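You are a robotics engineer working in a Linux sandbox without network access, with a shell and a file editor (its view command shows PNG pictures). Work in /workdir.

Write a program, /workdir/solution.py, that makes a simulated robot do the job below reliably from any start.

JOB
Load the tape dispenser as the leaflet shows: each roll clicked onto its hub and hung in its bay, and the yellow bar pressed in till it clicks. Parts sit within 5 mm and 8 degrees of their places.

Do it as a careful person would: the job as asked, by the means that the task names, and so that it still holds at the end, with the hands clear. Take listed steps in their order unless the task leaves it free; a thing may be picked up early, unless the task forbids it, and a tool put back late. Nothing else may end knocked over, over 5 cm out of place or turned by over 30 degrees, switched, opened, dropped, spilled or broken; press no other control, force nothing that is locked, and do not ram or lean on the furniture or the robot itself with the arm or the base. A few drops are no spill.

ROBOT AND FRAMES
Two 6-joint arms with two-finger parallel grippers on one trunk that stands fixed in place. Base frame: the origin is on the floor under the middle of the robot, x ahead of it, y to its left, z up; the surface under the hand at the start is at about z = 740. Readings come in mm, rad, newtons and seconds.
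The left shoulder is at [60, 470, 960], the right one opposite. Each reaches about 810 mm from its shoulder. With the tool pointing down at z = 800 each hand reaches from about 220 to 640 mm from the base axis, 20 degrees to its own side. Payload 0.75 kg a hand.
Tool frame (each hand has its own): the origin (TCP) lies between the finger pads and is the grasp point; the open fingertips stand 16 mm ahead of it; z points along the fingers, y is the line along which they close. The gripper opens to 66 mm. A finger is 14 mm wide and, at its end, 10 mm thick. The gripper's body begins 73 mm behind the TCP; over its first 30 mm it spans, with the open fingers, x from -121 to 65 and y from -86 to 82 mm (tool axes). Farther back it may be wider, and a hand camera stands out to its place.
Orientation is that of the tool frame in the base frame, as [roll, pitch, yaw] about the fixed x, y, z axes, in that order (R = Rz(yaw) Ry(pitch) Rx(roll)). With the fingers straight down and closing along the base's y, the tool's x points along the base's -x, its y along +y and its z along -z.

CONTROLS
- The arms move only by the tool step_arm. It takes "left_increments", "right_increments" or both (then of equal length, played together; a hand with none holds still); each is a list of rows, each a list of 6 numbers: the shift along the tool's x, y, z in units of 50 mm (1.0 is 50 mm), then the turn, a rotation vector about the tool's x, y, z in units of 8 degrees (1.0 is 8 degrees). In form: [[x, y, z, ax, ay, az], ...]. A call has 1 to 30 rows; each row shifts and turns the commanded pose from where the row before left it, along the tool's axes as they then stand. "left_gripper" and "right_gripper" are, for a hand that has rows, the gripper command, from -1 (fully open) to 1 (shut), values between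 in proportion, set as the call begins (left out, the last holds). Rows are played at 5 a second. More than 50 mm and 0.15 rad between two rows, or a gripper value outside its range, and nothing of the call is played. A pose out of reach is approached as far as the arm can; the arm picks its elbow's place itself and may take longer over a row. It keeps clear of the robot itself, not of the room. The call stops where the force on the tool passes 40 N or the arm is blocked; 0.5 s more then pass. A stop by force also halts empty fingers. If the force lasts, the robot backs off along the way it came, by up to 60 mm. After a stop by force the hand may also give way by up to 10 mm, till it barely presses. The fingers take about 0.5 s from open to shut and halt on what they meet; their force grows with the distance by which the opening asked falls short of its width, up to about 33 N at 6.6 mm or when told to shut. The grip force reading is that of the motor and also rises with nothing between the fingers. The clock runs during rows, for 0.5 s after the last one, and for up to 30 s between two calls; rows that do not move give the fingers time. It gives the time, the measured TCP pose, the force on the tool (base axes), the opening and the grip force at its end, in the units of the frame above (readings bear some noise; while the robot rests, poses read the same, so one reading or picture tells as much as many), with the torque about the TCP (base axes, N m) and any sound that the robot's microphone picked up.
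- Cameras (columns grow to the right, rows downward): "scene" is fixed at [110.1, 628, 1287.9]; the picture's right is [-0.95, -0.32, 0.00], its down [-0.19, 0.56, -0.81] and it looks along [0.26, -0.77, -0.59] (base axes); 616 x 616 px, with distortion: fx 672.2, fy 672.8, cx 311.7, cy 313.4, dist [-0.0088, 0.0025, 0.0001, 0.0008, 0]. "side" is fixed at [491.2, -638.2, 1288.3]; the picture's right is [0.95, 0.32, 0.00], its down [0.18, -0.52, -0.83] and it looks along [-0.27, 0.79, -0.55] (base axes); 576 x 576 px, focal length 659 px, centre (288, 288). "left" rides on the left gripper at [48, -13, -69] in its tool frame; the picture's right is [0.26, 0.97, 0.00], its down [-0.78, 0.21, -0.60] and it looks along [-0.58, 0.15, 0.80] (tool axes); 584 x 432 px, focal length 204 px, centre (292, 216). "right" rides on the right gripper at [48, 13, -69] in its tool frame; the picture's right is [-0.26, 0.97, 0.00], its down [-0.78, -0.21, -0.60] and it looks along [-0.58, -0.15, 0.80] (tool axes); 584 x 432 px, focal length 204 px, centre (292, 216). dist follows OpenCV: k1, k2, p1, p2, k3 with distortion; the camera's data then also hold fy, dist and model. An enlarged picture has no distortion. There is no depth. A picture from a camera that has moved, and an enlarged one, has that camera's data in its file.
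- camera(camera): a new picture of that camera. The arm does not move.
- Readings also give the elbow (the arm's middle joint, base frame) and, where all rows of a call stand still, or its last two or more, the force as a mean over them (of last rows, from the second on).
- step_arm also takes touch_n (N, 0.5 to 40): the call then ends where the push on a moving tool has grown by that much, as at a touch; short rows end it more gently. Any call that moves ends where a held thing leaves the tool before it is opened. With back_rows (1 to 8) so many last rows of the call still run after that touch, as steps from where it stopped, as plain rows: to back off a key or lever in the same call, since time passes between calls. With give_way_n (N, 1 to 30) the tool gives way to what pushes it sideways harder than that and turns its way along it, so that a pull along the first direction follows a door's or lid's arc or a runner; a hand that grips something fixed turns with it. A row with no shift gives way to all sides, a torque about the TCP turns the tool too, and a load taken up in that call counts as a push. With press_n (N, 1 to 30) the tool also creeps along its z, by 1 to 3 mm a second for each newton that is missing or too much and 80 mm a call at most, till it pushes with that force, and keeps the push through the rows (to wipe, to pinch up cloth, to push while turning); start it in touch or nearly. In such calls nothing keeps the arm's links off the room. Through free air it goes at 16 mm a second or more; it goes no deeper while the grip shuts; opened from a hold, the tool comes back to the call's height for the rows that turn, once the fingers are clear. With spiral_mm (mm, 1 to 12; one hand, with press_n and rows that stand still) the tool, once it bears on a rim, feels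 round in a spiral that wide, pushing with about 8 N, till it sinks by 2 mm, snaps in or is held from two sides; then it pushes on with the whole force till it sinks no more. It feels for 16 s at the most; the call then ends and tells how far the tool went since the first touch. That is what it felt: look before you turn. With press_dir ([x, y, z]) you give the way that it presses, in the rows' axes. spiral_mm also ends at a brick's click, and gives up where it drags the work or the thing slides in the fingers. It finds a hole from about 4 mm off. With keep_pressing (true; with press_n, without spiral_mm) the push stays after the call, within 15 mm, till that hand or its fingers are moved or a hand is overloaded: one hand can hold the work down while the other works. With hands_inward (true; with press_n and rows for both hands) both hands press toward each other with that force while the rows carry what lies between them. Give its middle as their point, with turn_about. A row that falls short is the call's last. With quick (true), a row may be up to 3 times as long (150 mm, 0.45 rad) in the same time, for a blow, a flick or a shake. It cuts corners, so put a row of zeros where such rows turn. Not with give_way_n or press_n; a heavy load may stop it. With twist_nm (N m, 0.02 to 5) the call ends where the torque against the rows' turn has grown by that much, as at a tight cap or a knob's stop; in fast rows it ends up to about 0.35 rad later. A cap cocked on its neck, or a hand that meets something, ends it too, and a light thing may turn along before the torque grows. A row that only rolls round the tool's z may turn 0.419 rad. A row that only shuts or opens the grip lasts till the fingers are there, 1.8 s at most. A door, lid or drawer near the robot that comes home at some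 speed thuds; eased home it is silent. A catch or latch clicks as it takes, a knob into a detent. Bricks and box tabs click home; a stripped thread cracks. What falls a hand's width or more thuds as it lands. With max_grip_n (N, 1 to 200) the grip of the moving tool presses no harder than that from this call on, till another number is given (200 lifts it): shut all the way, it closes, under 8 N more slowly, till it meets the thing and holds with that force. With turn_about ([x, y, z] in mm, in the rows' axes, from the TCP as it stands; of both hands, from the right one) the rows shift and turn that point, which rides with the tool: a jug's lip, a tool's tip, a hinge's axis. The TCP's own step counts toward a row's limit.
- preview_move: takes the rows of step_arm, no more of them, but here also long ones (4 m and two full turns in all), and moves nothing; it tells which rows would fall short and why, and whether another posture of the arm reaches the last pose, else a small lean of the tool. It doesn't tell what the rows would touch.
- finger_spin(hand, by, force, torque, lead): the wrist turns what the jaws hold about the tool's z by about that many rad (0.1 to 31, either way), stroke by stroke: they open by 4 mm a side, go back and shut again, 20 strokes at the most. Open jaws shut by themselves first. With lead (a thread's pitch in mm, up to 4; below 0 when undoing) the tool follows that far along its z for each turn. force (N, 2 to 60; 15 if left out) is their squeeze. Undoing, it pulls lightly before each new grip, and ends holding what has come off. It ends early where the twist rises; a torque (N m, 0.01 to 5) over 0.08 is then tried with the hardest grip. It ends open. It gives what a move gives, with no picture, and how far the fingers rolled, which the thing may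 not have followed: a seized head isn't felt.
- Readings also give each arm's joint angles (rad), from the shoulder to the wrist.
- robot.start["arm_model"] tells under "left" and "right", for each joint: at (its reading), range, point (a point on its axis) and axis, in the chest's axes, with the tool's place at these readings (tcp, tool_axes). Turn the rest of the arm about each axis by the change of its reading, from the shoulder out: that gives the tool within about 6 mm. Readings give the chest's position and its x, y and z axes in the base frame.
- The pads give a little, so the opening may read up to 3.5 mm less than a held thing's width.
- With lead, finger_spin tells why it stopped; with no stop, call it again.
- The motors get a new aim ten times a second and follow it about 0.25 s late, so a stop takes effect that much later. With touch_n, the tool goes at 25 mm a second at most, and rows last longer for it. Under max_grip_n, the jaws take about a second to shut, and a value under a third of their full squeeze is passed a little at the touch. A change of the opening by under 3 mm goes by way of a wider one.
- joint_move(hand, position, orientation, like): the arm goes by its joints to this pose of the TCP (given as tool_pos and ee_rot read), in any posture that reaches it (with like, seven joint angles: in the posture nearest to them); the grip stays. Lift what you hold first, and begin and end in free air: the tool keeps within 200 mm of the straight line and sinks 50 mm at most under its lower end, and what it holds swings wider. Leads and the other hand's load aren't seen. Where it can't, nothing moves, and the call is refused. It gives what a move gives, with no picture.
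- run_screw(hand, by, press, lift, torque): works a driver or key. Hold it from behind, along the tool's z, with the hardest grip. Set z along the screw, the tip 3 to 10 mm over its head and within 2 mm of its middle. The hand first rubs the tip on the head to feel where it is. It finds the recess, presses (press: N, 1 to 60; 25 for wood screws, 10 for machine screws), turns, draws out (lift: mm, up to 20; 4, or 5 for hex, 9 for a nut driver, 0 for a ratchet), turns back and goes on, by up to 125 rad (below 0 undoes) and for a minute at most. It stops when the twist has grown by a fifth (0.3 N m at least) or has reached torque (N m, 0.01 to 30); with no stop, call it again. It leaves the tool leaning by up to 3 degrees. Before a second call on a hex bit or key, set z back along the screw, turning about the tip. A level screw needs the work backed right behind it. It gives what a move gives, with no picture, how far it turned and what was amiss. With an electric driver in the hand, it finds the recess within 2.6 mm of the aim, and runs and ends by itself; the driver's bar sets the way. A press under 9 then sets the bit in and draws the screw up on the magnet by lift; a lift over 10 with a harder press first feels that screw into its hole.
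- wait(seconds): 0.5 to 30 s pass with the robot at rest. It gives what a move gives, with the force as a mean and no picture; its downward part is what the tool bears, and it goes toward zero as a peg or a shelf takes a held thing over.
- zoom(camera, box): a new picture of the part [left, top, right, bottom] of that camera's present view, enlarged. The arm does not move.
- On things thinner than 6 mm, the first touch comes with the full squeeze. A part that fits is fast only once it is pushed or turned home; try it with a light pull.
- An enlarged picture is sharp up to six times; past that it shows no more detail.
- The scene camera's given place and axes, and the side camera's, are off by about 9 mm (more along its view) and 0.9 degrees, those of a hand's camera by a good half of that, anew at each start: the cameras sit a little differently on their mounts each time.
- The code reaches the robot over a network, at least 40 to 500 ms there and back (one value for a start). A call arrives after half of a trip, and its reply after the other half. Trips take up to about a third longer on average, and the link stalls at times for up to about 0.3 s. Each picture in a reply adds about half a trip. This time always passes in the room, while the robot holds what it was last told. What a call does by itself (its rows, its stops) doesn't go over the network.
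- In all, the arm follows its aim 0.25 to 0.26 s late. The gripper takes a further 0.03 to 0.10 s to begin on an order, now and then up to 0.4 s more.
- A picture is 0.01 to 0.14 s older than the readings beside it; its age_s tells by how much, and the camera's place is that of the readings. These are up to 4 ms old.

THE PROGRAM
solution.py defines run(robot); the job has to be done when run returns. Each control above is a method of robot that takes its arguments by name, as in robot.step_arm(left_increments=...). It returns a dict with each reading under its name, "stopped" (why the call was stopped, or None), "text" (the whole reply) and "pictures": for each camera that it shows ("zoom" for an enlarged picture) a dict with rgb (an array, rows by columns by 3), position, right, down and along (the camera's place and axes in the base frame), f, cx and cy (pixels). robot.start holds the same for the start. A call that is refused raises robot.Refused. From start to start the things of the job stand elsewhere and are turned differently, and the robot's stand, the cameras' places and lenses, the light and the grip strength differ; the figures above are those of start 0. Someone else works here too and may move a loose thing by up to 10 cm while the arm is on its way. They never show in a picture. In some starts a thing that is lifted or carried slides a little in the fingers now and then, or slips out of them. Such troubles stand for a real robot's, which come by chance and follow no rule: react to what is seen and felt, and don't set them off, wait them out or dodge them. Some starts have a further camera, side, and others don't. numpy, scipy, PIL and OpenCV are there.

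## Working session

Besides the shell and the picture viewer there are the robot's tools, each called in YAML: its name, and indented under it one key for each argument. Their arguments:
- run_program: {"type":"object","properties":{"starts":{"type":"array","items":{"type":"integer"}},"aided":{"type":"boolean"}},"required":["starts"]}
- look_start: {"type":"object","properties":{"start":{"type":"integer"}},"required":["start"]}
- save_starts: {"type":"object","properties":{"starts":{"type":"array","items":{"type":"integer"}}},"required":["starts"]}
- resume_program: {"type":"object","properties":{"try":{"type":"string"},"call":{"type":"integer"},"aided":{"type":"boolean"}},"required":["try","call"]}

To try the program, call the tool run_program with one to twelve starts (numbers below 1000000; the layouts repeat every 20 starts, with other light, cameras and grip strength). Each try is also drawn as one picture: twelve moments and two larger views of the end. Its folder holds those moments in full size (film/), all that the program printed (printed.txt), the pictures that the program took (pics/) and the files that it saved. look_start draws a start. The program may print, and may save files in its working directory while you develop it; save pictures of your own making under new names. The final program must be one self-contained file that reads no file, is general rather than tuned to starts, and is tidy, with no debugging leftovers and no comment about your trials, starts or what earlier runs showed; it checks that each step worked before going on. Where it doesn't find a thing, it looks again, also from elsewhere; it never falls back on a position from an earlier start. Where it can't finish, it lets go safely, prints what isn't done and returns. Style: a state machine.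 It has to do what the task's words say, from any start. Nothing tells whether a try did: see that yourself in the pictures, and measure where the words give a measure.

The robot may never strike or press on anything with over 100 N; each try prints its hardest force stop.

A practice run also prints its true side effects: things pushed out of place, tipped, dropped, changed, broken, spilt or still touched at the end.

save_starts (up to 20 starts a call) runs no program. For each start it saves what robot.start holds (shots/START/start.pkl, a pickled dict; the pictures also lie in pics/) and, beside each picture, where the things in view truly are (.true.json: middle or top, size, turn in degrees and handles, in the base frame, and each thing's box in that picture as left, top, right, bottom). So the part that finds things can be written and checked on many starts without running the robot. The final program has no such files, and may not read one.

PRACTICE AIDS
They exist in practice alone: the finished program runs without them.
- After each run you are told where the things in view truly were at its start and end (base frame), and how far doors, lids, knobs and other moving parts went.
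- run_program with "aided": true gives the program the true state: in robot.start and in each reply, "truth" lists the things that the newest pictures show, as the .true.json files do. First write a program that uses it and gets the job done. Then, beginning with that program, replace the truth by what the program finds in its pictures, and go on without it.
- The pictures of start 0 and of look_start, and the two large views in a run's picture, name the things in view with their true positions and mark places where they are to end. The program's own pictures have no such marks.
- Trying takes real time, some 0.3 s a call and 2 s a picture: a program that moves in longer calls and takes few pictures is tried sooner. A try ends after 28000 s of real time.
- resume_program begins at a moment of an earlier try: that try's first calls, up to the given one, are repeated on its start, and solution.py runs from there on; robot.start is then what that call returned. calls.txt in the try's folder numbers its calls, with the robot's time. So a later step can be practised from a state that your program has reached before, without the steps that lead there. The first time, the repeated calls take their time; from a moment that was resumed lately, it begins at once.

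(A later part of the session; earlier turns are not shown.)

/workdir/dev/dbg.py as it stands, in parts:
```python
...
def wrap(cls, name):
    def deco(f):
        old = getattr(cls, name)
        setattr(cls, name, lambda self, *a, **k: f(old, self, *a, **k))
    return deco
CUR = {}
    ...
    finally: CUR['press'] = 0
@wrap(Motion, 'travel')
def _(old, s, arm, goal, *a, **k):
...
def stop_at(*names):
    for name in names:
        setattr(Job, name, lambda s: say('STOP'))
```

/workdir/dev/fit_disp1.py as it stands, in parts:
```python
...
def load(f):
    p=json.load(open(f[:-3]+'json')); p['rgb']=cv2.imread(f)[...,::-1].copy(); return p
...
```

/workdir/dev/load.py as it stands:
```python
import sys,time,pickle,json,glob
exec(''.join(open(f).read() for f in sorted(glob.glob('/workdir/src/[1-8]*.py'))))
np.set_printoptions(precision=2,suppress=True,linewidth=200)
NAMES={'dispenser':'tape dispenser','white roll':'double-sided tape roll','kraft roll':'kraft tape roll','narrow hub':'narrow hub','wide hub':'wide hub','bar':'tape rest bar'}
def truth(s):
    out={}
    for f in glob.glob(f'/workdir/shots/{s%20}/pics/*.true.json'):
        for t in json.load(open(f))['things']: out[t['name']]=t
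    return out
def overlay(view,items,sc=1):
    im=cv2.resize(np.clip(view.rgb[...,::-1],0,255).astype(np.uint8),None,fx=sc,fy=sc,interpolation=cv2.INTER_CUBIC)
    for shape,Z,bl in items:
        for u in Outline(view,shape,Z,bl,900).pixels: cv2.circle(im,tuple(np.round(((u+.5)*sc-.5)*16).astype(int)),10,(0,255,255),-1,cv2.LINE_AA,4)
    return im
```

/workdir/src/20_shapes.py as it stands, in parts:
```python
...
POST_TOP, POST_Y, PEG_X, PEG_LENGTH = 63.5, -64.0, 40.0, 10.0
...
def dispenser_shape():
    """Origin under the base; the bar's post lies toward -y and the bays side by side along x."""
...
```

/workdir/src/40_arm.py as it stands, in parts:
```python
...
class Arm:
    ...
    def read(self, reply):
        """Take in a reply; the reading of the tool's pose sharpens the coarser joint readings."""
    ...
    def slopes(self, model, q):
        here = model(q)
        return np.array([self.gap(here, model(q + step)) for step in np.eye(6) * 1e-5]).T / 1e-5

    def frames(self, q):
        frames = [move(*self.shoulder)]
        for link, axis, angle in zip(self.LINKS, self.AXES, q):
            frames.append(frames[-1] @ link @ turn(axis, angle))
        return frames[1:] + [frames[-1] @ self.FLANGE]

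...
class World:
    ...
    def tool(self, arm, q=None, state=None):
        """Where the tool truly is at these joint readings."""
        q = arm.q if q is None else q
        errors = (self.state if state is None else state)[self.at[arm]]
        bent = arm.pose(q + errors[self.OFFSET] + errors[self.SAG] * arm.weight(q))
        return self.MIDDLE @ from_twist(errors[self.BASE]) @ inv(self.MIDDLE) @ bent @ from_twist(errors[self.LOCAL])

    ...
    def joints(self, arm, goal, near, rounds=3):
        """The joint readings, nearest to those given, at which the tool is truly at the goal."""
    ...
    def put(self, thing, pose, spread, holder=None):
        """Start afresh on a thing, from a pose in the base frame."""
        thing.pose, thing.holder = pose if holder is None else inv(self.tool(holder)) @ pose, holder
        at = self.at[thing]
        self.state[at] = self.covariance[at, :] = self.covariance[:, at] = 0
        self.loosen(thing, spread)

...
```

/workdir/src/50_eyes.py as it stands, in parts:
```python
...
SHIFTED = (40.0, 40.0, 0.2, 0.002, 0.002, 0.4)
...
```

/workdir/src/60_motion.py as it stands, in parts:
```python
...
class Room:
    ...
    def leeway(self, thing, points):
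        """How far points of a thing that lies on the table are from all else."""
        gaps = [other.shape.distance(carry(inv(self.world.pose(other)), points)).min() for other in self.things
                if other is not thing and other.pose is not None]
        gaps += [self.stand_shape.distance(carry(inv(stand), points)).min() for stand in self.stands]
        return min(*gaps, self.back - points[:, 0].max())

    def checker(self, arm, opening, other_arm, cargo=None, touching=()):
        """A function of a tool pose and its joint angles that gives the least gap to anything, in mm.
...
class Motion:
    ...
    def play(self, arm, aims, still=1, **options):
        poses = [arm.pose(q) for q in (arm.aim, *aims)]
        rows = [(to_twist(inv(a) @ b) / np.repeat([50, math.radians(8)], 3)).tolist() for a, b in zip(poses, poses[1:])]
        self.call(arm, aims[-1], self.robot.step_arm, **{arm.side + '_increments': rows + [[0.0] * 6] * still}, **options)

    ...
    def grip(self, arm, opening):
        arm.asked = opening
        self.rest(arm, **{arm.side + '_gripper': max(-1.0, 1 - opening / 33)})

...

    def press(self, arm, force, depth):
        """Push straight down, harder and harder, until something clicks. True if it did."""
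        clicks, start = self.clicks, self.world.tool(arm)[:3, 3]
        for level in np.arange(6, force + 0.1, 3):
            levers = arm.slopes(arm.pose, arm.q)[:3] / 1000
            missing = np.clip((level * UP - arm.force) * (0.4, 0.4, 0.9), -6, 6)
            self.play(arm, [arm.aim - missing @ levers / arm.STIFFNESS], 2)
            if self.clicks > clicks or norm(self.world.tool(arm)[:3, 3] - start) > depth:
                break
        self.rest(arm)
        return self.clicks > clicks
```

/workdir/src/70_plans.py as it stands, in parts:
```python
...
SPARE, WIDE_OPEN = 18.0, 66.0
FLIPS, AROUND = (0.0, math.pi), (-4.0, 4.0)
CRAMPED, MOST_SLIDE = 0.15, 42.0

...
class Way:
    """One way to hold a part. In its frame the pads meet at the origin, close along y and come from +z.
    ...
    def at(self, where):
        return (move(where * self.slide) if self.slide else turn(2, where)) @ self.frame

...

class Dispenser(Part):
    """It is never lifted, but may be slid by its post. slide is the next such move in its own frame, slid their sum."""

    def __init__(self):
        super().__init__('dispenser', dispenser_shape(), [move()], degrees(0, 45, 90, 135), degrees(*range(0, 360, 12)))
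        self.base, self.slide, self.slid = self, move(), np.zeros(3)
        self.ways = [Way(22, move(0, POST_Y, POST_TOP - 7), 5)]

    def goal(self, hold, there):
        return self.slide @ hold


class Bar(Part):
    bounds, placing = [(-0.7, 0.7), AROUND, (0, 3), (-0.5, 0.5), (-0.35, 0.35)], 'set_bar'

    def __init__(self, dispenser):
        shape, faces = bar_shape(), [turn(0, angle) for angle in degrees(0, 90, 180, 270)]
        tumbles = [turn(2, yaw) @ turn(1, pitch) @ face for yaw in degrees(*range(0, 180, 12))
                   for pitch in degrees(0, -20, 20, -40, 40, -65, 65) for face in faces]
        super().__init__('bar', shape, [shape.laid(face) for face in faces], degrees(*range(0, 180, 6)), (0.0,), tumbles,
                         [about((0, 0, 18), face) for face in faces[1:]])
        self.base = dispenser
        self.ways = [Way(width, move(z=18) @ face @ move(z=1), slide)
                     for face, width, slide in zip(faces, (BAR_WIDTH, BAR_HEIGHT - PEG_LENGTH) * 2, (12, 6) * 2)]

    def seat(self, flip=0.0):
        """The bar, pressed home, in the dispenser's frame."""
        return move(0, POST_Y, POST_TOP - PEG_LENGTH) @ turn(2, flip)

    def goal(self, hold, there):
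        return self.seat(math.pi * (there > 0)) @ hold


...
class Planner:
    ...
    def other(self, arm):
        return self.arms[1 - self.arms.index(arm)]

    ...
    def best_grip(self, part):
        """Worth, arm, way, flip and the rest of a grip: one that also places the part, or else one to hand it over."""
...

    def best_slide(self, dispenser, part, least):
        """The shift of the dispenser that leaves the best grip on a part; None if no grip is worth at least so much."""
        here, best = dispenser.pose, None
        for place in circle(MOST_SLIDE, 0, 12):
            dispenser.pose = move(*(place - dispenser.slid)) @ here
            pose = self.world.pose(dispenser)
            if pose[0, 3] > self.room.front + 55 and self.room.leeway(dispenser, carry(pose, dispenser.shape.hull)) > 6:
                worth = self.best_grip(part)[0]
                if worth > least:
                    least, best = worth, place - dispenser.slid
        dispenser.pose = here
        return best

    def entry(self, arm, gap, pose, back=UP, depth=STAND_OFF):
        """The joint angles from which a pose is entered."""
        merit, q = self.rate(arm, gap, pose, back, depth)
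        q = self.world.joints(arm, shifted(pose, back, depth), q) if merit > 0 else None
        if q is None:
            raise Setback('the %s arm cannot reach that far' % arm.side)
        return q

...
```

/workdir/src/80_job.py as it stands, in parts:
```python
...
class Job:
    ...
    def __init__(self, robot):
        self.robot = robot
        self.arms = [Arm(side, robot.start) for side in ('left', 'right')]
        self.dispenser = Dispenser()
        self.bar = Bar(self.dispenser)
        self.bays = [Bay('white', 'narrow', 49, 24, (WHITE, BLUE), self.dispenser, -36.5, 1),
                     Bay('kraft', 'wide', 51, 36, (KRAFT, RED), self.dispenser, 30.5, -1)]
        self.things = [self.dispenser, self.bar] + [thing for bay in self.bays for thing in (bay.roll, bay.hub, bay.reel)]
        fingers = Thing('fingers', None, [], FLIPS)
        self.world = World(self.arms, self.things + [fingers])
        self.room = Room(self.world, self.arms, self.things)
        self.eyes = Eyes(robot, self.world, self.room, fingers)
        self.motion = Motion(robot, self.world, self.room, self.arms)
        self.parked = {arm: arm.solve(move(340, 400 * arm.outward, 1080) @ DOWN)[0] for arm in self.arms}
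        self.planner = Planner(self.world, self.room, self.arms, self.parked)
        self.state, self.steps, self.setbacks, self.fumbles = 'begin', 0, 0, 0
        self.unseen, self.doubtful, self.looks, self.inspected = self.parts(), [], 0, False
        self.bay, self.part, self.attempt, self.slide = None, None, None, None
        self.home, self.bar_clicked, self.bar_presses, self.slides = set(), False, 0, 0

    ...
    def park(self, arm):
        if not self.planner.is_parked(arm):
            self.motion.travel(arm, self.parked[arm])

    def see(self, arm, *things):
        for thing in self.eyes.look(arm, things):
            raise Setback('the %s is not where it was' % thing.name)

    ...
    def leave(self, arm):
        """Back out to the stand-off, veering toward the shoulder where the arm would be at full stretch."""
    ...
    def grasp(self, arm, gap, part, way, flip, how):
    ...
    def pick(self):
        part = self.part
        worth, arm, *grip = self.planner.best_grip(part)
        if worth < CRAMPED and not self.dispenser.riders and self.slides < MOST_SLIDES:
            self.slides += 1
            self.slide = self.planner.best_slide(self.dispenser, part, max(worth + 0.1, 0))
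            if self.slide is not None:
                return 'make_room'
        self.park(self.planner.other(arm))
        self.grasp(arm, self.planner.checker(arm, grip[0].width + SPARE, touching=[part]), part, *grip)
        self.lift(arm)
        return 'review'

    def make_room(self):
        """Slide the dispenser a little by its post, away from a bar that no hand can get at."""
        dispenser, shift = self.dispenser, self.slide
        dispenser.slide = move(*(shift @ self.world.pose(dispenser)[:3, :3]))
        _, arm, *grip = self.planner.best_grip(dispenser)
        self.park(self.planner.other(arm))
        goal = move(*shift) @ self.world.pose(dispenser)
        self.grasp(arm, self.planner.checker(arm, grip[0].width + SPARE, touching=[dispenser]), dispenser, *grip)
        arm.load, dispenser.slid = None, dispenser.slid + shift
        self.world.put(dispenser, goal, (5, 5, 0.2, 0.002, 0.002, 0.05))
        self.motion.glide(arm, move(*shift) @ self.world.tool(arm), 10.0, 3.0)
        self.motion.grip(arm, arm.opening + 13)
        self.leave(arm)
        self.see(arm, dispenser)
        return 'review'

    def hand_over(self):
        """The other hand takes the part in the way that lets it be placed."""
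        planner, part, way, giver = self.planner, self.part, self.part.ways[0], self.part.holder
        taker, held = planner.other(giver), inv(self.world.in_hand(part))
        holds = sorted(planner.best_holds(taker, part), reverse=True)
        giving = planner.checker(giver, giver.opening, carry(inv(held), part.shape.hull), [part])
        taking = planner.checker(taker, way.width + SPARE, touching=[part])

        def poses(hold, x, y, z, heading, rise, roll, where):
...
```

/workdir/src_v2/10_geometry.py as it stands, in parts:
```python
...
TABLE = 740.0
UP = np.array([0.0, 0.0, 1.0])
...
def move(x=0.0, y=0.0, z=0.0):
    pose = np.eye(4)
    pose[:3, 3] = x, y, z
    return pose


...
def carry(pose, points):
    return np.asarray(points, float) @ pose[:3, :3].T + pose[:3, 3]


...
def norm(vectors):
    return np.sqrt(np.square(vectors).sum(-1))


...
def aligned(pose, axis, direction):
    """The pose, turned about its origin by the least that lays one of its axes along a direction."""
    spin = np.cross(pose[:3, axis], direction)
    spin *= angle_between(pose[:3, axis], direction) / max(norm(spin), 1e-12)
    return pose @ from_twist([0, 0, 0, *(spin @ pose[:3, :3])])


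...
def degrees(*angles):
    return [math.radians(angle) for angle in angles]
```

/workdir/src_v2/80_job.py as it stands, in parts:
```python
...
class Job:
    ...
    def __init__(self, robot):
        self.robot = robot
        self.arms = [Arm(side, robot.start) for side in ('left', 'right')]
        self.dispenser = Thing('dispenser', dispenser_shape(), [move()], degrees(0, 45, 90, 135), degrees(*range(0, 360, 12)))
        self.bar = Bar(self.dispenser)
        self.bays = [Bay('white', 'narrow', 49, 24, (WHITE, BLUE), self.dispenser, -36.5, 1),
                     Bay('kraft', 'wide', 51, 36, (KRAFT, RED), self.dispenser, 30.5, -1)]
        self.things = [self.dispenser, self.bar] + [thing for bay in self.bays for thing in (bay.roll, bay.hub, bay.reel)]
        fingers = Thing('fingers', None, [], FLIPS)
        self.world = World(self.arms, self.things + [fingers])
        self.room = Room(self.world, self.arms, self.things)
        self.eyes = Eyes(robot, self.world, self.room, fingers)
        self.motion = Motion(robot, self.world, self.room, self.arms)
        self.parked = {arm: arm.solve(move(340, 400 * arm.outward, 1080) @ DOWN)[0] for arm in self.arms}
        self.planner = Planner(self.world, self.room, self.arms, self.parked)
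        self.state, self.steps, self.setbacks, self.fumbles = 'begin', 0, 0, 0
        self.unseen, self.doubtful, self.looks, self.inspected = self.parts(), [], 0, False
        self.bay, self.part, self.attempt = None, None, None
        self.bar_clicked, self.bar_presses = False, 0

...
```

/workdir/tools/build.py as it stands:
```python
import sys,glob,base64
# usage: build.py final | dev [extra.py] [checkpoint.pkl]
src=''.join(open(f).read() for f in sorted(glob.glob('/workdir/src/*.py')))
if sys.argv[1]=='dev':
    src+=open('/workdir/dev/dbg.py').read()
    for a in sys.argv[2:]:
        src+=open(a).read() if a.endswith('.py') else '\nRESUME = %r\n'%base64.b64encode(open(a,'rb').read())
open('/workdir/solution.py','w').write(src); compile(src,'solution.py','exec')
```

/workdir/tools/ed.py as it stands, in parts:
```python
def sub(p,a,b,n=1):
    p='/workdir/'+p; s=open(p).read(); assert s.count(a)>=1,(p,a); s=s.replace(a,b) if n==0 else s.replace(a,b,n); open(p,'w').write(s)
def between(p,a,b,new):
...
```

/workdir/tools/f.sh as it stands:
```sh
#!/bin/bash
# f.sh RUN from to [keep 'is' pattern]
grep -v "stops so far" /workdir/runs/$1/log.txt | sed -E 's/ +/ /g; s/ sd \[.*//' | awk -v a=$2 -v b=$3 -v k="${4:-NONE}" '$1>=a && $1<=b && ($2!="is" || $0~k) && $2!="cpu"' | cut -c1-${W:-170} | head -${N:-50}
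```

```bash
cd /workdir; ls shots | tr '\n' ' '; python - <<'E'
import json,glob
for s in range(20):
    T={}
    for f in glob.glob(f'shots/{s}/pics/*.true.json'):
        d=json.load(open(f))
        d=d if isinstance(d,list) else d.get('things',d)
        for t in d: T[t['name']]=t
    g=lambda n:(T[n]['centre'][:2],T[n].get('yaw')) if n in T else None
    print(s,'disp',g('tape dispenser'),'bar',g('tape rest bar'),'nh',g('narrow hub')[0],'wh',g('wide hub') and g('wide hub')[0])
E
cat dev/plan_all.py; cat dev/fake.py
```

```text
0 1 10 11 12 13 14 15 16 17 18 19 2 3 4 5 6 7 8 9 0 disp ([373.0, 8.0], -85.0) bar ([500.0, 13.0], -89.0) nh [465.0, 150.0] wh [465.0, -130.0]
1 disp ([484.0, 166.0], -95.0) bar ([602.0, 160.0], -90.0) nh [565.0, 300.0] wh [565.0, 20.0]
2 disp ([377.0, 64.0], -87.0) bar ([500.0, 71.0], -86.0) nh [465.0, 200.0] wh [465.0, -80.0]
3 disp ([323.0, 69.0], -178.0) bar ([455.0, 50.0], -75.0) nh [465.0, 200.0] wh [465.0, -80.0]
4 disp ([419.0, 107.0], -82.0) bar ([537.0, 95.0], -90.0) nh [515.0, 250.0] wh [515.0, -30.0]
5 disp ([481.0, 51.0], -89.0) bar ([592.0, 58.0], -94.0) nh [565.0, 200.0] wh [565.0, -80.0]
6 disp ([485.0, -39.0], -91.0) bar ([598.0, -45.0], -91.0) nh [565.0, 100.0] wh [565.0, -180.0]
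7 disp ([430.0, 98.0], -91.0) bar ([541.0, 107.0], -88.0) nh [515.0, 250.0] wh [515.0, -30.0]
8 disp ([404.0, 3.0], -97.0) bar ([531.0, 23.0], -79.0) nh [515.0, 150.0] wh [515.0, -130.0]
9 disp ([380.0, 11.0], -97.0) bar ([497.0, 14.0], -91.0) nh [465.0, 150.0] wh [465.0, -130.0]
10 disp ([424.0, 110.0], -90.0) bar ([549.0, 101.0], -98.0) nh [515.0, 250.0] wh [515.0, -30.0]
11 disp ([371.0, 71.0], -89.0) bar ([479.0, 48.0], -89.0) nh [465.0, 200.0] wh [465.0, -80.0]
12 disp ([319.0, 73.0], -2.0) bar ([419.0, 65.0], -83.0) nh [465.0, 200.0] wh [465.0, -80.0]
13 disp ([444.0, 57.0], -93.0) bar ([552.0, 60.0], -90.0) nh [515.0, 200.0] wh [515.0, -80.0]
14 disp ([425.0, 6.0], -86.0) bar ([551.0, -5.0], -90.0) nh [515.0, 150.0] wh [515.0, -130.0]
15 disp ([494.0, 172.0], -93.0) bar ([602.0, 160.0], -90.0) nh [565.0, 300.0] wh [565.0, 20.0]
16 disp ([354.0, 62.0], -89.0) bar ([485.0, 74.0], -97.0) nh [465.0, 200.0] wh [465.0, -80.0]
17 disp ([424.0, 110.0], -90.0) bar ([544.0, 120.0], -83.0) nh [515.0, 250.0] wh [515.0, -30.0]
18 disp ([404.0, 62.0], 86.0) bar ([541.0, 84.0], -89.0) nh [515.0, 200.0] wh [515.0, -80.0]
19 disp ([372.0, -34.0], -84.0) bar ([499.0, -49.0], -89.0) nh [465.0, 100.0] wh [465.0, -180.0]
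exec(open('/workdir/dev/fake.py').read())
_opt=optimise; NOTE=[]
def lab(x): return x.side[0] if hasattr(x,'side') else 'w%d'%x.width if hasattr(x,'width') else '' if hasattr(x,'shape') and x.shape else str(round(x))
def optimise(*a,**k):
    r=_opt(*a,**k); c=r[1]; c=c if isinstance(c,tuple) else (c,)
    if len(a[2])>2: NOTE.append('%.2f %s %s'%(r[0],''.join(map(lab,c)),np.round(r[2],2).tolist()))
    return r
V='-v' in sys.argv
def play(s,j,upto=None):
    t=time.time(); j.state='review'; line=[]
    try:
        while j.state and len(line)<20:
            NOTE.clear(); st=j.state; j.take_stock(); j.state=getattr(j,st)()
            if j.state=='recover': j.state='review'; j.fumbles=0
            if st!='review':
                if V: print('  ',st,NOTE,round(time.time()-t))
                line.append(st[:6]+''.join(' '+' '.join(n.split()[:2]) for n in NOTE))
            if st==upto: break
        r='ok'
    except Setback as e: r='FAIL %s %s %s'%(st,e,NOTE[-1:])
    print(s,r,'|'.join(line),round(time.time()-t),j.robot.n,flush=True)
if __name__=='__main__' and 'plan_all' in sys.argv[0]:
    for s in map(int,[a for a in sys.argv[1:] if a[0]!='-']): play(s,make(s))
exec(open('/workdir/dev/load.py').read())
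import traceback
class Fake:
    class Refused(Exception): pass
    def __init__(s,d):
        s.start=d; s.arms={h:Arm(h,d) for h in('left','right')}; s.op={'left':65.8,'right':65.8}; s.width={'left':0,'right':0}; s.n=0
        for a in s.arms.values(): a.aim=a.q+a.droop
    def reply(s):
        r=dict(stopped=None,text='',heard=None); s.n+=1
        for h,a in s.arms.items():
            q=a.aim-a.droop; T=a.pose(q)
            r.update({h+'_joint angles':np.insert(q*a.signs,2,0),h+'_tool_pos':T[:3,3],h+'_ee_rot':to_angles(T),h+'_opening':s.op[h],h+'_force':[0,0,0]})
        return r
    def wait(s,seconds): return s.reply()
    def joint_move(s,hand,position,orientation,like):
        a=s.arms[hand]; a.aim=np.delete(like,2)*a.signs; return s.reply()
    def step_arm(s,**k):
        for h,a in s.arms.items():
            rows=k.get(h+'_increments',[]); assert len(rows)<=30
            for r in rows:
                assert norm(r[:3])<=1 and norm(r[3:])<=1.07,r
                o=a.solve(a.pose(a.aim)@from_twist(np.array(r)*np.repeat([50,math.radians(8)],3)))
                if o: a.aim=min(o,key=lambda q:np.abs(q-a.aim).sum())
            if h+'_gripper' in k: g=k[h+'_gripper']; s.op[h]=s.width[h] if g>=1 else 33*(1-g)
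        return s.reply()
Arm.PLAY=np.full(6,1e-5)
def make(s,jig=None):
    d=pickle.load(open(f'/workdir/shots/{s}/start.pkl','rb')); f=Fake(d); j=Job(f); tr=truth(s)
    for t in j.things:
        if t.name in NAMES:
            x=tr[NAMES[t.name]]; T=move(*x['centre'][:2],x['foot_top_z'][0])@turn(2,math.radians(x['yaw']))
            if jig and t.name in jig: T=move(*jig[t.name][:2])@T@turn(2,jig[t.name][2])
            j.world.put(t,T,RESTING)
    j.room.mark_out([b.hub for b in j.bays])
    j.eyes.look=lambda arm,things,*a,**k:[]
    for a in j.arms: j.eyes.view(a,d['pictures'][a.side])
    j.inspected=True
    def push(thing,*a,old=j.push):
        r=old(thing,*a); j.world.put(thing,j.world.pose(thing.base)@move(z=FLANGE_HIGH),RESTING); return r
    j.push=push
    def press(arm,force,depth): j.motion.clicks+=1; return True
    j.motion.press=press
    old=j.grasp
    def grasp(arm,gap,part,way,*a,**k): f.width[arm.side]=way.width; return old(arm,gap,part,way,*a,**k)
    j.grasp=grasp
    return j
```

```bash
cd /workdir; python - <<'E'
exec(open('tools/ed.py').read())
between('src/70_plans.py','class Dispenser(Part):','class Bar(Part):','''class Dispenser(Part):
    """It is never lifted, but may be slid along its y by its post. slide is the next such move, slid their sum."""

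    bounds = [(-0.8, 0.8), (-0.5, 0.5), (0, 0), (0, 0), (0, 0)]

    def __init__(self):
        super().__init__('dispenser', dispenser_shape(), [move()], degrees(0, 45, 90, 135), degrees(*range(0, 360, 12)))
        self.base, self.slide, self.slid = self, 0.0, 0.0
        self.ways = [Way(22, move(0, POST_Y, POST_TOP - 7), 5)]

    def goal(self, hold, there):
        return move(y=self.slide) @ hold


''')
between('src/70_plans.py','    def best_slide(self','    def entry(self','''    def best_slide(self, dispenser, part, least):
        """The slide of the dispenser that leaves the best grip on a part; 0 if no grip is worth at least so much."""
        here, best = dispenser.pose, 0.0
        for slide in np.array([-1, 1, -0.5, 0.5]) * MOST_SLIDE - dispenser.slid:
            dispenser.pose = here @ move(y=slide)
            pose = self.world.pose(dispenser)
            if pose[0, 3] > self.room.front + 55 and self.room.leeway(dispenser, carry(pose, dispenser.shape.hull)) > 6:
                worth = self.best_grip(part)[0]
                if worth > least and abs(slide) > 8:
                    least, best = worth, slide
        dispenser.pose = here
        return best

''')
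sub('src/80_job.py','''            self.slide = self.planner.best_slide(self.dispenser, part, max(worth + 0.1, 0))
            if self.slide is not None:
''','''            self.dispenser.slide = self.planner.best_slide(self.dispenser, part, max(worth + 0.1, 0))
            if self.dispenser.slide:
''')
sub('src/80_job.py','self.bay, self.part, self.attempt, self.slide = None, None, None, None','self.bay, self.part, self.attempt = None, None, None')
between('src/80_job.py','    def make_room(self):','    def hand_over(self):','''    def make_room(self):
        """Slide the dispenser a little by its post, away from a bar that no hand can get at."""
        world, dispenser = self.world, self.dispenser
        _, arm, *grip = self.planner.best_grip(dispenser)
        self.park(self.planner.other(arm))
        self.grasp(arm, self.planner.checker(arm, grip[0].width + SPARE, touching=[dispenser]), dispenser, *grip)
        start, arm.load = aligned(world.pose(dispenser), 2, UP), None
        start[2, 3] = TABLE
        world.put(dispenser, start, SHIFTED)
        shift = self.motion.drag(arm, start[:3, 1] * dispenser.slide)
        dispenser.slid += shift @ start[:3, 1]
        world.put(dispenser, move(*shift[:2]) @ start, SHIFTED)
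        self.motion.grip(arm, arm.opening + 13)
        self.leave(arm)
        self.see(arm, dispenser)
        return 'review'

''')
sub('src/60_motion.py','''    def press(self, arm, force, depth):
''','''    def drag(self, arm, shift):
        """Slide what the hand grips over the table, pulling harder for as long as it sticks. Returns how far it went."""
        start, gone, pull = self.world.tool(arm), np.zeros(3), 6.0
        while (shift - gone) @ shift > 3 * norm(shift) and pull < 34 and norm(arm.force) < 32:
            q = self.world.joints(arm, move(*gone) @ start, arm.q)
            if q is None:
                break
            way = shift * (gone @ shift / (shift @ shift) + 15 / norm(shift)) - gone
            aim = q + arm.droop + pull * way / norm(way) @ arm.levers() / arm.STIFFNESS
            self.play(arm, list(np.linspace(arm.aim, aim, 4)[1:]))
            before, gone = gone, (self.world.tool(arm) - start)[:3, 3] * (1, 1, 0)
            pull += np.interp((gone - before) @ shift / norm(shift), (0, 4, 10), (2, 0.2, -1))
        self.play(arm, list(np.linspace(arm.aim, arm.q + arm.droop, 6)[1:]))
        return gone

    def press(self, arm, force, depth):
''')
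sub('src/60_motion.py','''            levers = arm.slopes(arm.pose, arm.q)[:3] / 1000
''','')
sub('src/60_motion.py','missing @ levers /','missing @ arm.levers() /')
sub('src/40_arm.py','''    def frames(self, q):
''','''    def levers(self):
        """The torque (N m) that each joint gives for one newton at the tool along each base axis."""
        return self.slopes(self.pose, self.q)[:3] / 1000

    def frames(self, q):
''')
sub('dev/dbg.py',"@wrap(Motion, 'travel')","""@wrap(Motion, 'drag')
def _(old, s, *a, **k):
    CUR['press'] = 1
    try: return old(s, *a, **k)
    finally: CUR['press'] = 0
@wrap(Motion, 'travel')""")
E
cat > dev/x30.py <<'E'
def patch(job):
    job.dispenser.slide, job.dispenser.slid, job.slides = 0.0, 0.0, 0
    stop_at('set_roll', 'press_roll')
E
python tools/build.py dev dev/x30.py runs/026_start6/ck/023_pick.pkl
```

```text
(no output)
```

resume_program:
  try: "026_start6"
  call: 23
  aided: true

```text
start 6: the program ran to its end; ended at 244 s after 88 calls; force stops 0; side effects: tape narrow roll is still touched; picture: runs/028_start6/film.png
truly, at the start (base frame, mm): tape dispenser middle [485.0, -39.0, 785.0], turned -91.0 degrees; narrow hub middle [565.0, 100.0, 793.0], turned -90.0 degrees; wide hub middle [565.0, -180.0, 799.0], turned -90.0 degrees; double-sided tape roll middle [434.0, 120.0, 752.0], turned -76.0 degrees; kraft tape roll middle [394.0, -211.0, 758.0], turned 80.0 degrees; tape rest bar middle [598.0, -45.0, 753.0], turned -91.0 degrees; kraft snack box lid lip middle [395.0, -372.0, 744.0], turned to 12.0 degrees (shut 90.0, open 0.0); kraft snack box left lid corner flap middle [304.0, -372.0, 743.0], turned to -0.0 degrees (shut 90.0, open 0.0); kraft snack box left lid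 tongue middle [303.0, -408.0, 744.0], turned to -0.0 degrees (shut 36.0, open 0.0); kraft snack box lid middle [395.0, -445.0, 740.0], turned to -0.0 degrees (shut 90.0, open 0.0); kraft snack box left lid skirt middle [306.0, -446.0, 743.0], turned to 12.0 degrees (shut 90.0, open 0.0); kraft snack box right lid corner flap middle [486.0, -372.0, 743.0], turned to -0.0 degrees (shut 90.0, open 0.0); kraft snack box right lid tongue middle [487.0, -408.0, 744.0], turned to -0.0 degrees (shut 36.0, open 0.0); strawberry drink middle [412.0, 229.0, 782.0], turned -20.0 degrees; kraft snack box right lid skirt middle [484.0, -446.0, 743.0], turned to 12.0 degrees (shut 90.0, open 0.0); mango drink middle [482.0, 229.0, 782.0], turned -20.0 degrees
truly, at the end (base frame, mm): tape dispenser middle [442.0, -33.0, 785.0], turned -91.0 degrees; narrow hub middle [565.0, 100.0, 793.0], turned -90.0 degrees; wide hub middle [565.0, -180.0, 799.0], turned -90.0 degrees; double-sided tape roll middle [433.0, 120.0, 821.0], turned -77.0 degrees; kraft tape roll middle [394.0, -211.0, 758.0], turned 80.0 degrees; tape rest bar middle [378.0, -31.0, 807.0], turned -91.0 degrees; strawberry drink middle [412.0, 229.0, 782.0], turned -20.0 degrees; mango drink middle [482.0, 229.0, 782.0], turned -20.0 degrees; mango drink middle [412.0, 297.0, 782.0], turned -90.0 degrees; strawberry drink middle [482.0, 297.0, 782.0], turned -55.0 degrees; mango drink middle [552.0, 297.0, 782.0], turned 15.0 degrees; strawberry drink middle [412.0, 365.0, 782.0], turned -90.0 degrees; mango drink middle [482.0, 365.0, 782.0], turned -55.0 degrees; strawberry drink middle [552.0, 365.0, 782.0], turned 15.0 degrees; leaflet middle [721.0, -40.0, 873.0], turned -90.0 degrees; kraft snack box left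 lid tongue middle [303.0, -408.0, 744.0], turned to -0.0 degrees (shut 36.0, open 0.0)
truly, parts that move: kraft snack box lid lip turns from 90 (shut) to 0 (open) degrees: 12 at the start, 12 to 12 on the way, 12 at the end; kraft snack box left lid corner flap turns from 90 (shut) to 0 (open) degrees: -0 at the start, -0 to -0 on the way, -0 at the end; kraft snack box left lid tongue turns from 36 (shut) to 0 (open) degrees: -0 at the start, -0 to -0 on the way, -0 at the end; kraft snack box lid turns from 90 (shut) to 0 (open) degrees: -0 at the start, -0 to -0 on the way, -0 at the end; kraft snack box left lid skirt turns from 90 (shut) to 0 (open) degrees: 12 at the start, 12 to 12 on the way, 12 at the end; kraft snack box right lid corner flap turns from 90 (shut) to 0 (open) degrees: -0 at the start, -0 to -0 on the way, -0 at the end; kraft snack box right lid tongue turns from 36 (shut) to 0 (open) degrees: -0 at the start, -0 to -0 on the way, -0 at the end; kraft snack box right lid skirt turns from 90 (shut) to 0 (open) degrees: 12 at the start, 12 to 12 on the way, 12 at the end
```

```bash
cd /workdir; N=90 W=140 tools/f.sh 028_start6 23 95 'dispenser' | grep -v "plan 0.[89]"
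```

```text
23 STATE pick
23 plan 0.06 rw18 3 [3.07, -0.31, -3.15, 0.39, -0.24, 0.06]
23 plan 0.03 rw18 3 [-0.33, -3.69, 3.0, -0.16, -0.16]
23 plan 0.34 rw18 3 [4.0, -0.24, -3.49, 0.02, -0.33, -0.0]
23 plan 0.22 rw18 3 [3.64, -0.23, -2.51, 0.05, -0.38, 0.25]
23 plan 0.24 rw18 3 [-0.23, -2.51, 0.0, -0.38, 0.25]
23 is dispenser None [485. -36.8 785. ] [ 0. 0. -90.3] truth None
23 STATE make_room
25 travel l 2 calls [-0.24, -0.23, 1.76, -0.0, 1.62, -0.24] miss [ 0.7 -2.8 -3.8 -1.4 3.2 -1. ] tool [ 337.9 399.4 1080.6]
26 grip r 40.0 -> 40.1
28 travel r 2 calls [0.88, 0.84, 0.86, 0.02, 1.42, -0.69] miss [ 2.5 4.8 -3.6 3.6 3.7 5.8] tool [419.1 -34.8 876. ]
29 track r dispenser True e0.72 c0.66 sh0.89 [ 0.2 1.8 0.1 0.5 0.6 -0.2]
30 step r [ 0.8 -0.8 -14.2] miss [-0.3 -0.4 -1.8 -0.1 0.1 0. ] F [-3.3 -2.8 0.8] 40.1
31 step r [ 1.1 -0.4 -12.4] miss [ 0.1 0.3 0. -0. 0.1 0.1] F [0.3 2.4 2. ] 40.1
32 step r [ 0.8 -1.1 -14.3] miss [ 1.2 -0.9 -0.2 -0.3 -0.2 0.1] F [0.3 0.5 2.3] 40.1
33 track r dispenser True e0.72 c0.70 sh0.73 [ 0.3 -0.4 0.4 -0. -0.1 -0.2]
34 step r [ -0.7 0.5 -12.8] miss [ 1.3 0.1 0.8 0.1 -0.3 0.1] F [1.2 0.4 2.4] 40.1
35 step r [ -2. 0.3 -13.6] miss [ 1.3 -0.6 0.5 -0. -0.2 0.2] F [0.5 0.3 2.6] 40.1
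36 grip r 0 -> 21.6
37 press [420. -38. 806.5] F [ 9.5 -2.5 1.5]
38 press [416.2 -36.2 806.5] F [ 8.1 -4.9 1.1]
39 press [415.9 -36.1 806.5] F [16.4 5.2 2.7]
40 press [402.8 -30.4 806.6] F [ 7.7 -3.2 3.7]
41 press [402.5 -30.3 806.4] F [13.4 5.6 2. ]
42 press [401.7 -30.4 806.3] F [14. 6. 1.6]
43 press [398.1 -30.5 806.4] F [14.8 5.6 3.6]
44 press [394. -31.3 806.5] F [17.4 7.1 3.6]
45 press [388.1 -31.6 806.5] F [17.4 7.2 2.6]
46 press [382.7 -31.5 806.7] F [17.2 6.1 3.9]
47 press [377.8 -31.9 806.6] F [17.5 5.8 4. ]
48 press [377.9 -32.1 806.5] F [ 0.4 -0.1 -0.6]
49 grip r 35.2 -> 35.1
50 step r [-0. -0. 17.4] miss [-1.1 -0.9 -5.9 -0.2 0.2 0. ] F [ 2.5 3.1 -3.8] 35.1
51 step r [ 1.1 0.9 23.3] miss [-0.5 -0.5 -4.3 -0.5 0.4 0.2] F [-0.5 -0.3 -4.2] 35.1
52 step r [ 0.5 0.5 21.6] miss [-0.1 0.2 0.2 0.1 0. 0.1] F [ 0.8 1.3 -3.1] 35.1
53 step r [ 0.1 -0.2 17.1] miss [-0.5 -0.3 -1.3 -0.1 0.2 0. ] F [ 0.2 0. -2.2] 35.1
54 track r dispenser True e0.75 c0.68 sh0.87 [-0.8 -0.9 -0.5 -0.1 0.1 -0.4]
54 is dispenser None [440.7 -32.3 785. ] [ -0. 0. -90.7] truth ([442.0, -33.0, 785.0], -91.0, 0)
54 STATE pick
54 plan 0.38 rw18 3 [3.05, -0.23, -3.46, 0.01, -0.34, 0.0]
55 grip r 36.0 -> 35.1
58 travel r 3 calls [0.62, 0.96, 0.81, 0.0, 0.95, 2.15] miss [-1.9 0.9 2.4 1.1 -1.3 -8. ] tool [592.8 -92.2 837.5]
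59 track r bar True e0.82 c0.49 sh1.00 [-3.3 -0.2 -1.7 0.4 0.1 0.1]
60 step r [ 0.2 -0.6 -14.6] miss [-0.8 0. -0.2 -0. 0.2 -0. ] F [1.8 1. 2.5] 35.1
61 step r [ 1. -0.6 -14.4] miss [-0.4 0.1 -0.3 -0.1 0.1 -0. ] F [0.4 0.4 2.2] 35.1
62 step r [ 0.6 -0.7 -14.3] miss [-0.2 0.6 -0.5 -0. 0.1 -0. ] F [0.9 1. 2.5] 35.1
63 track r bar True e0.79 c0.52 sh0.75 [ 0.3 0. 0.7 -0.2 -0.2 -0. ]
64 step r [ 0. -0.2 -12.5] miss [-1.6 -0.8 -2.1 -0.2 0.5 -0.1] F [-3.7 -2.3 2.1] 35.1
65 step r [ 1.7 0.6 -10.5] miss [-1.2 -0.8 -0.6 -0.2 0.3 -0. ] F [-1.9 -1.9 2.3] 35.1
66 grip r 0 -> 20.5
67 step r [ 0. 0. 17.5] miss [ 1. 1.2 0.2 0.4 -0.3 -0. ] F [10.1 8. -4.5] 20.5
68 step r [-1. -1.2 17.3] miss [ 1.1 0.2 0.7 0.2 -0.4 0. ] F [ 6.2 5. -3.4] 20.5
69 step r [-1.1 -0.2 16.8] miss [-0.4 -0.4 -1.4 -0. 0.2 -0.1] F [-0.1 0.9 -3.5] 20.5
70 step r [ 0.4 0.4 18.9] miss [ 0.8 -0.3 -0.7 -0.1 -0.2 0. ] F [ 5.1 3.3 -2.8] 17.7
70 is dispenser None [439.3 -31.7 785. ] [ -0. 0. -90.8] truth ([442.0, -33.0, 785.0], -91.0, 0)
71 track r bar True e0.84 c0.43 sh0.58 [ 1.4 -2.9 -2.2 -7. -2.5 -0.5]
71 STATE set_bar
74 travel r 3 calls [0.8, 0.54, 1.35, 0.24, 1.19, 2.31] miss [ 1.4 -5.1 0.5 -2.2 -1.9 5.8] tool [376.3 -77.6 899.5]
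75 track r dispenser True e0.71 c0.58 sh0.59 [ 0.2 -0.6 0.8 -0.2 0.3 -0. ]
75 track r bar True e0.81 c0.40 sh0.56 [ 0.3 -0.1 0.4 0.1 -0.5 -0.1]
76 step r [ -0.2 -0.6 -16.9] miss [-0. 0.3 0.1 0.1 -0.1 0. ] F [0.2 1.7 2.2] 17.4
77 step r [ -0.2 -1. -16.9] miss [ 1. -0.1 1. 0.3 -0.3 -0.1] F [0.4 1.3 2.3] 17.4
78 track r dispenser True e0.73 c0.58 sh0.42 [-0.1 0.1 1. 0.1 0.2 0.1]
78 track r bar True e0.80 c0.39 sh0.56 [ 0.1 0.1 0.3 0.5 -0.6 -0.2]
79 step r [ -0.9 0. -18.4] miss [ 0.2 -0.2 -1.6 0.1 0.2 -0.3] F [-0.3 -0.2 1.8] 17.4
80 track r dispenser True e0.74 c0.52 sh0.28 [ 0. -0.3 -0.4 -0.1 0. -0. ]
80 track r bar True e0.80 c0.39 sh0.58 [ 0.1 0.9 -0.1 2.5 -0.9 -0.1]
81 step r [-0.8 0.5 0.2] miss [ 0.7 0.1 4.3 0.5 -0.2 0.2] F [ 6.4 5.2 -1.6] 17.4
82 step r [-0.7 -0.1 -9.3] miss [ 0.6 -0.5 -0.1 0.1 -0.2 0.1] F [ 1.1 -0.7 1.7] 17.3
83 step r [-0.6 0.5 -3.9] miss [-0.5 -0.7 -0. -0.2 0.3 -0.2] F [-3.9 -4.4 1.7] 17.3
84 step r [ 0.5 0.7 -4. ] miss [ 0.4 0.1 -0.4 -0. 0. -0.2] F [-0.1 -0.3 1.4] 17.3
85 step r [-0.4 -0.1 -3.6] miss [ 0.5 0.3 0.3 0. 0. -0.3] F [1.2 0.2 3. ] 17.3
86 ! step_arm None ['heard: snap']
86 press [375.9 -77.8 827.1] F [-2.5 -1.3 4.8]
87 press [375.8 -77.7 827.2] F [-1.5 -0.9 -1. ]
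88 grip r 30.4 -> 30.1
89 step r [ 0. 0. 18.] miss [ 0. -0.2 0.9 0. -0.1 -0.2] F [ 0.8 0.3 -3.3] 30.1
90 step r [-0. 0.2 17.1] miss [ 0.1 -0.6 0.5 0.1 -0.2 -0.3] F [ 1.7 0.1 -3. ] 30.1
91 step r [-0.1 0.6 17.5] miss [ 0.6 0.3 0.3 0.1 -0.2 -0.3] F [ 1.3 0.3 -3.1] 30.1
```

```bash
cd /workdir; sed -i 's/CRAMPED, MOST_SLIDE = 0.15, 42.0/CRAMPED, MOST_SLIDE = 0.15, 39.0/' src/70_plans.py; rm -rf src_v3; cp -r src src_v3; python tools/build.py dev
```

```text
(no output)
```

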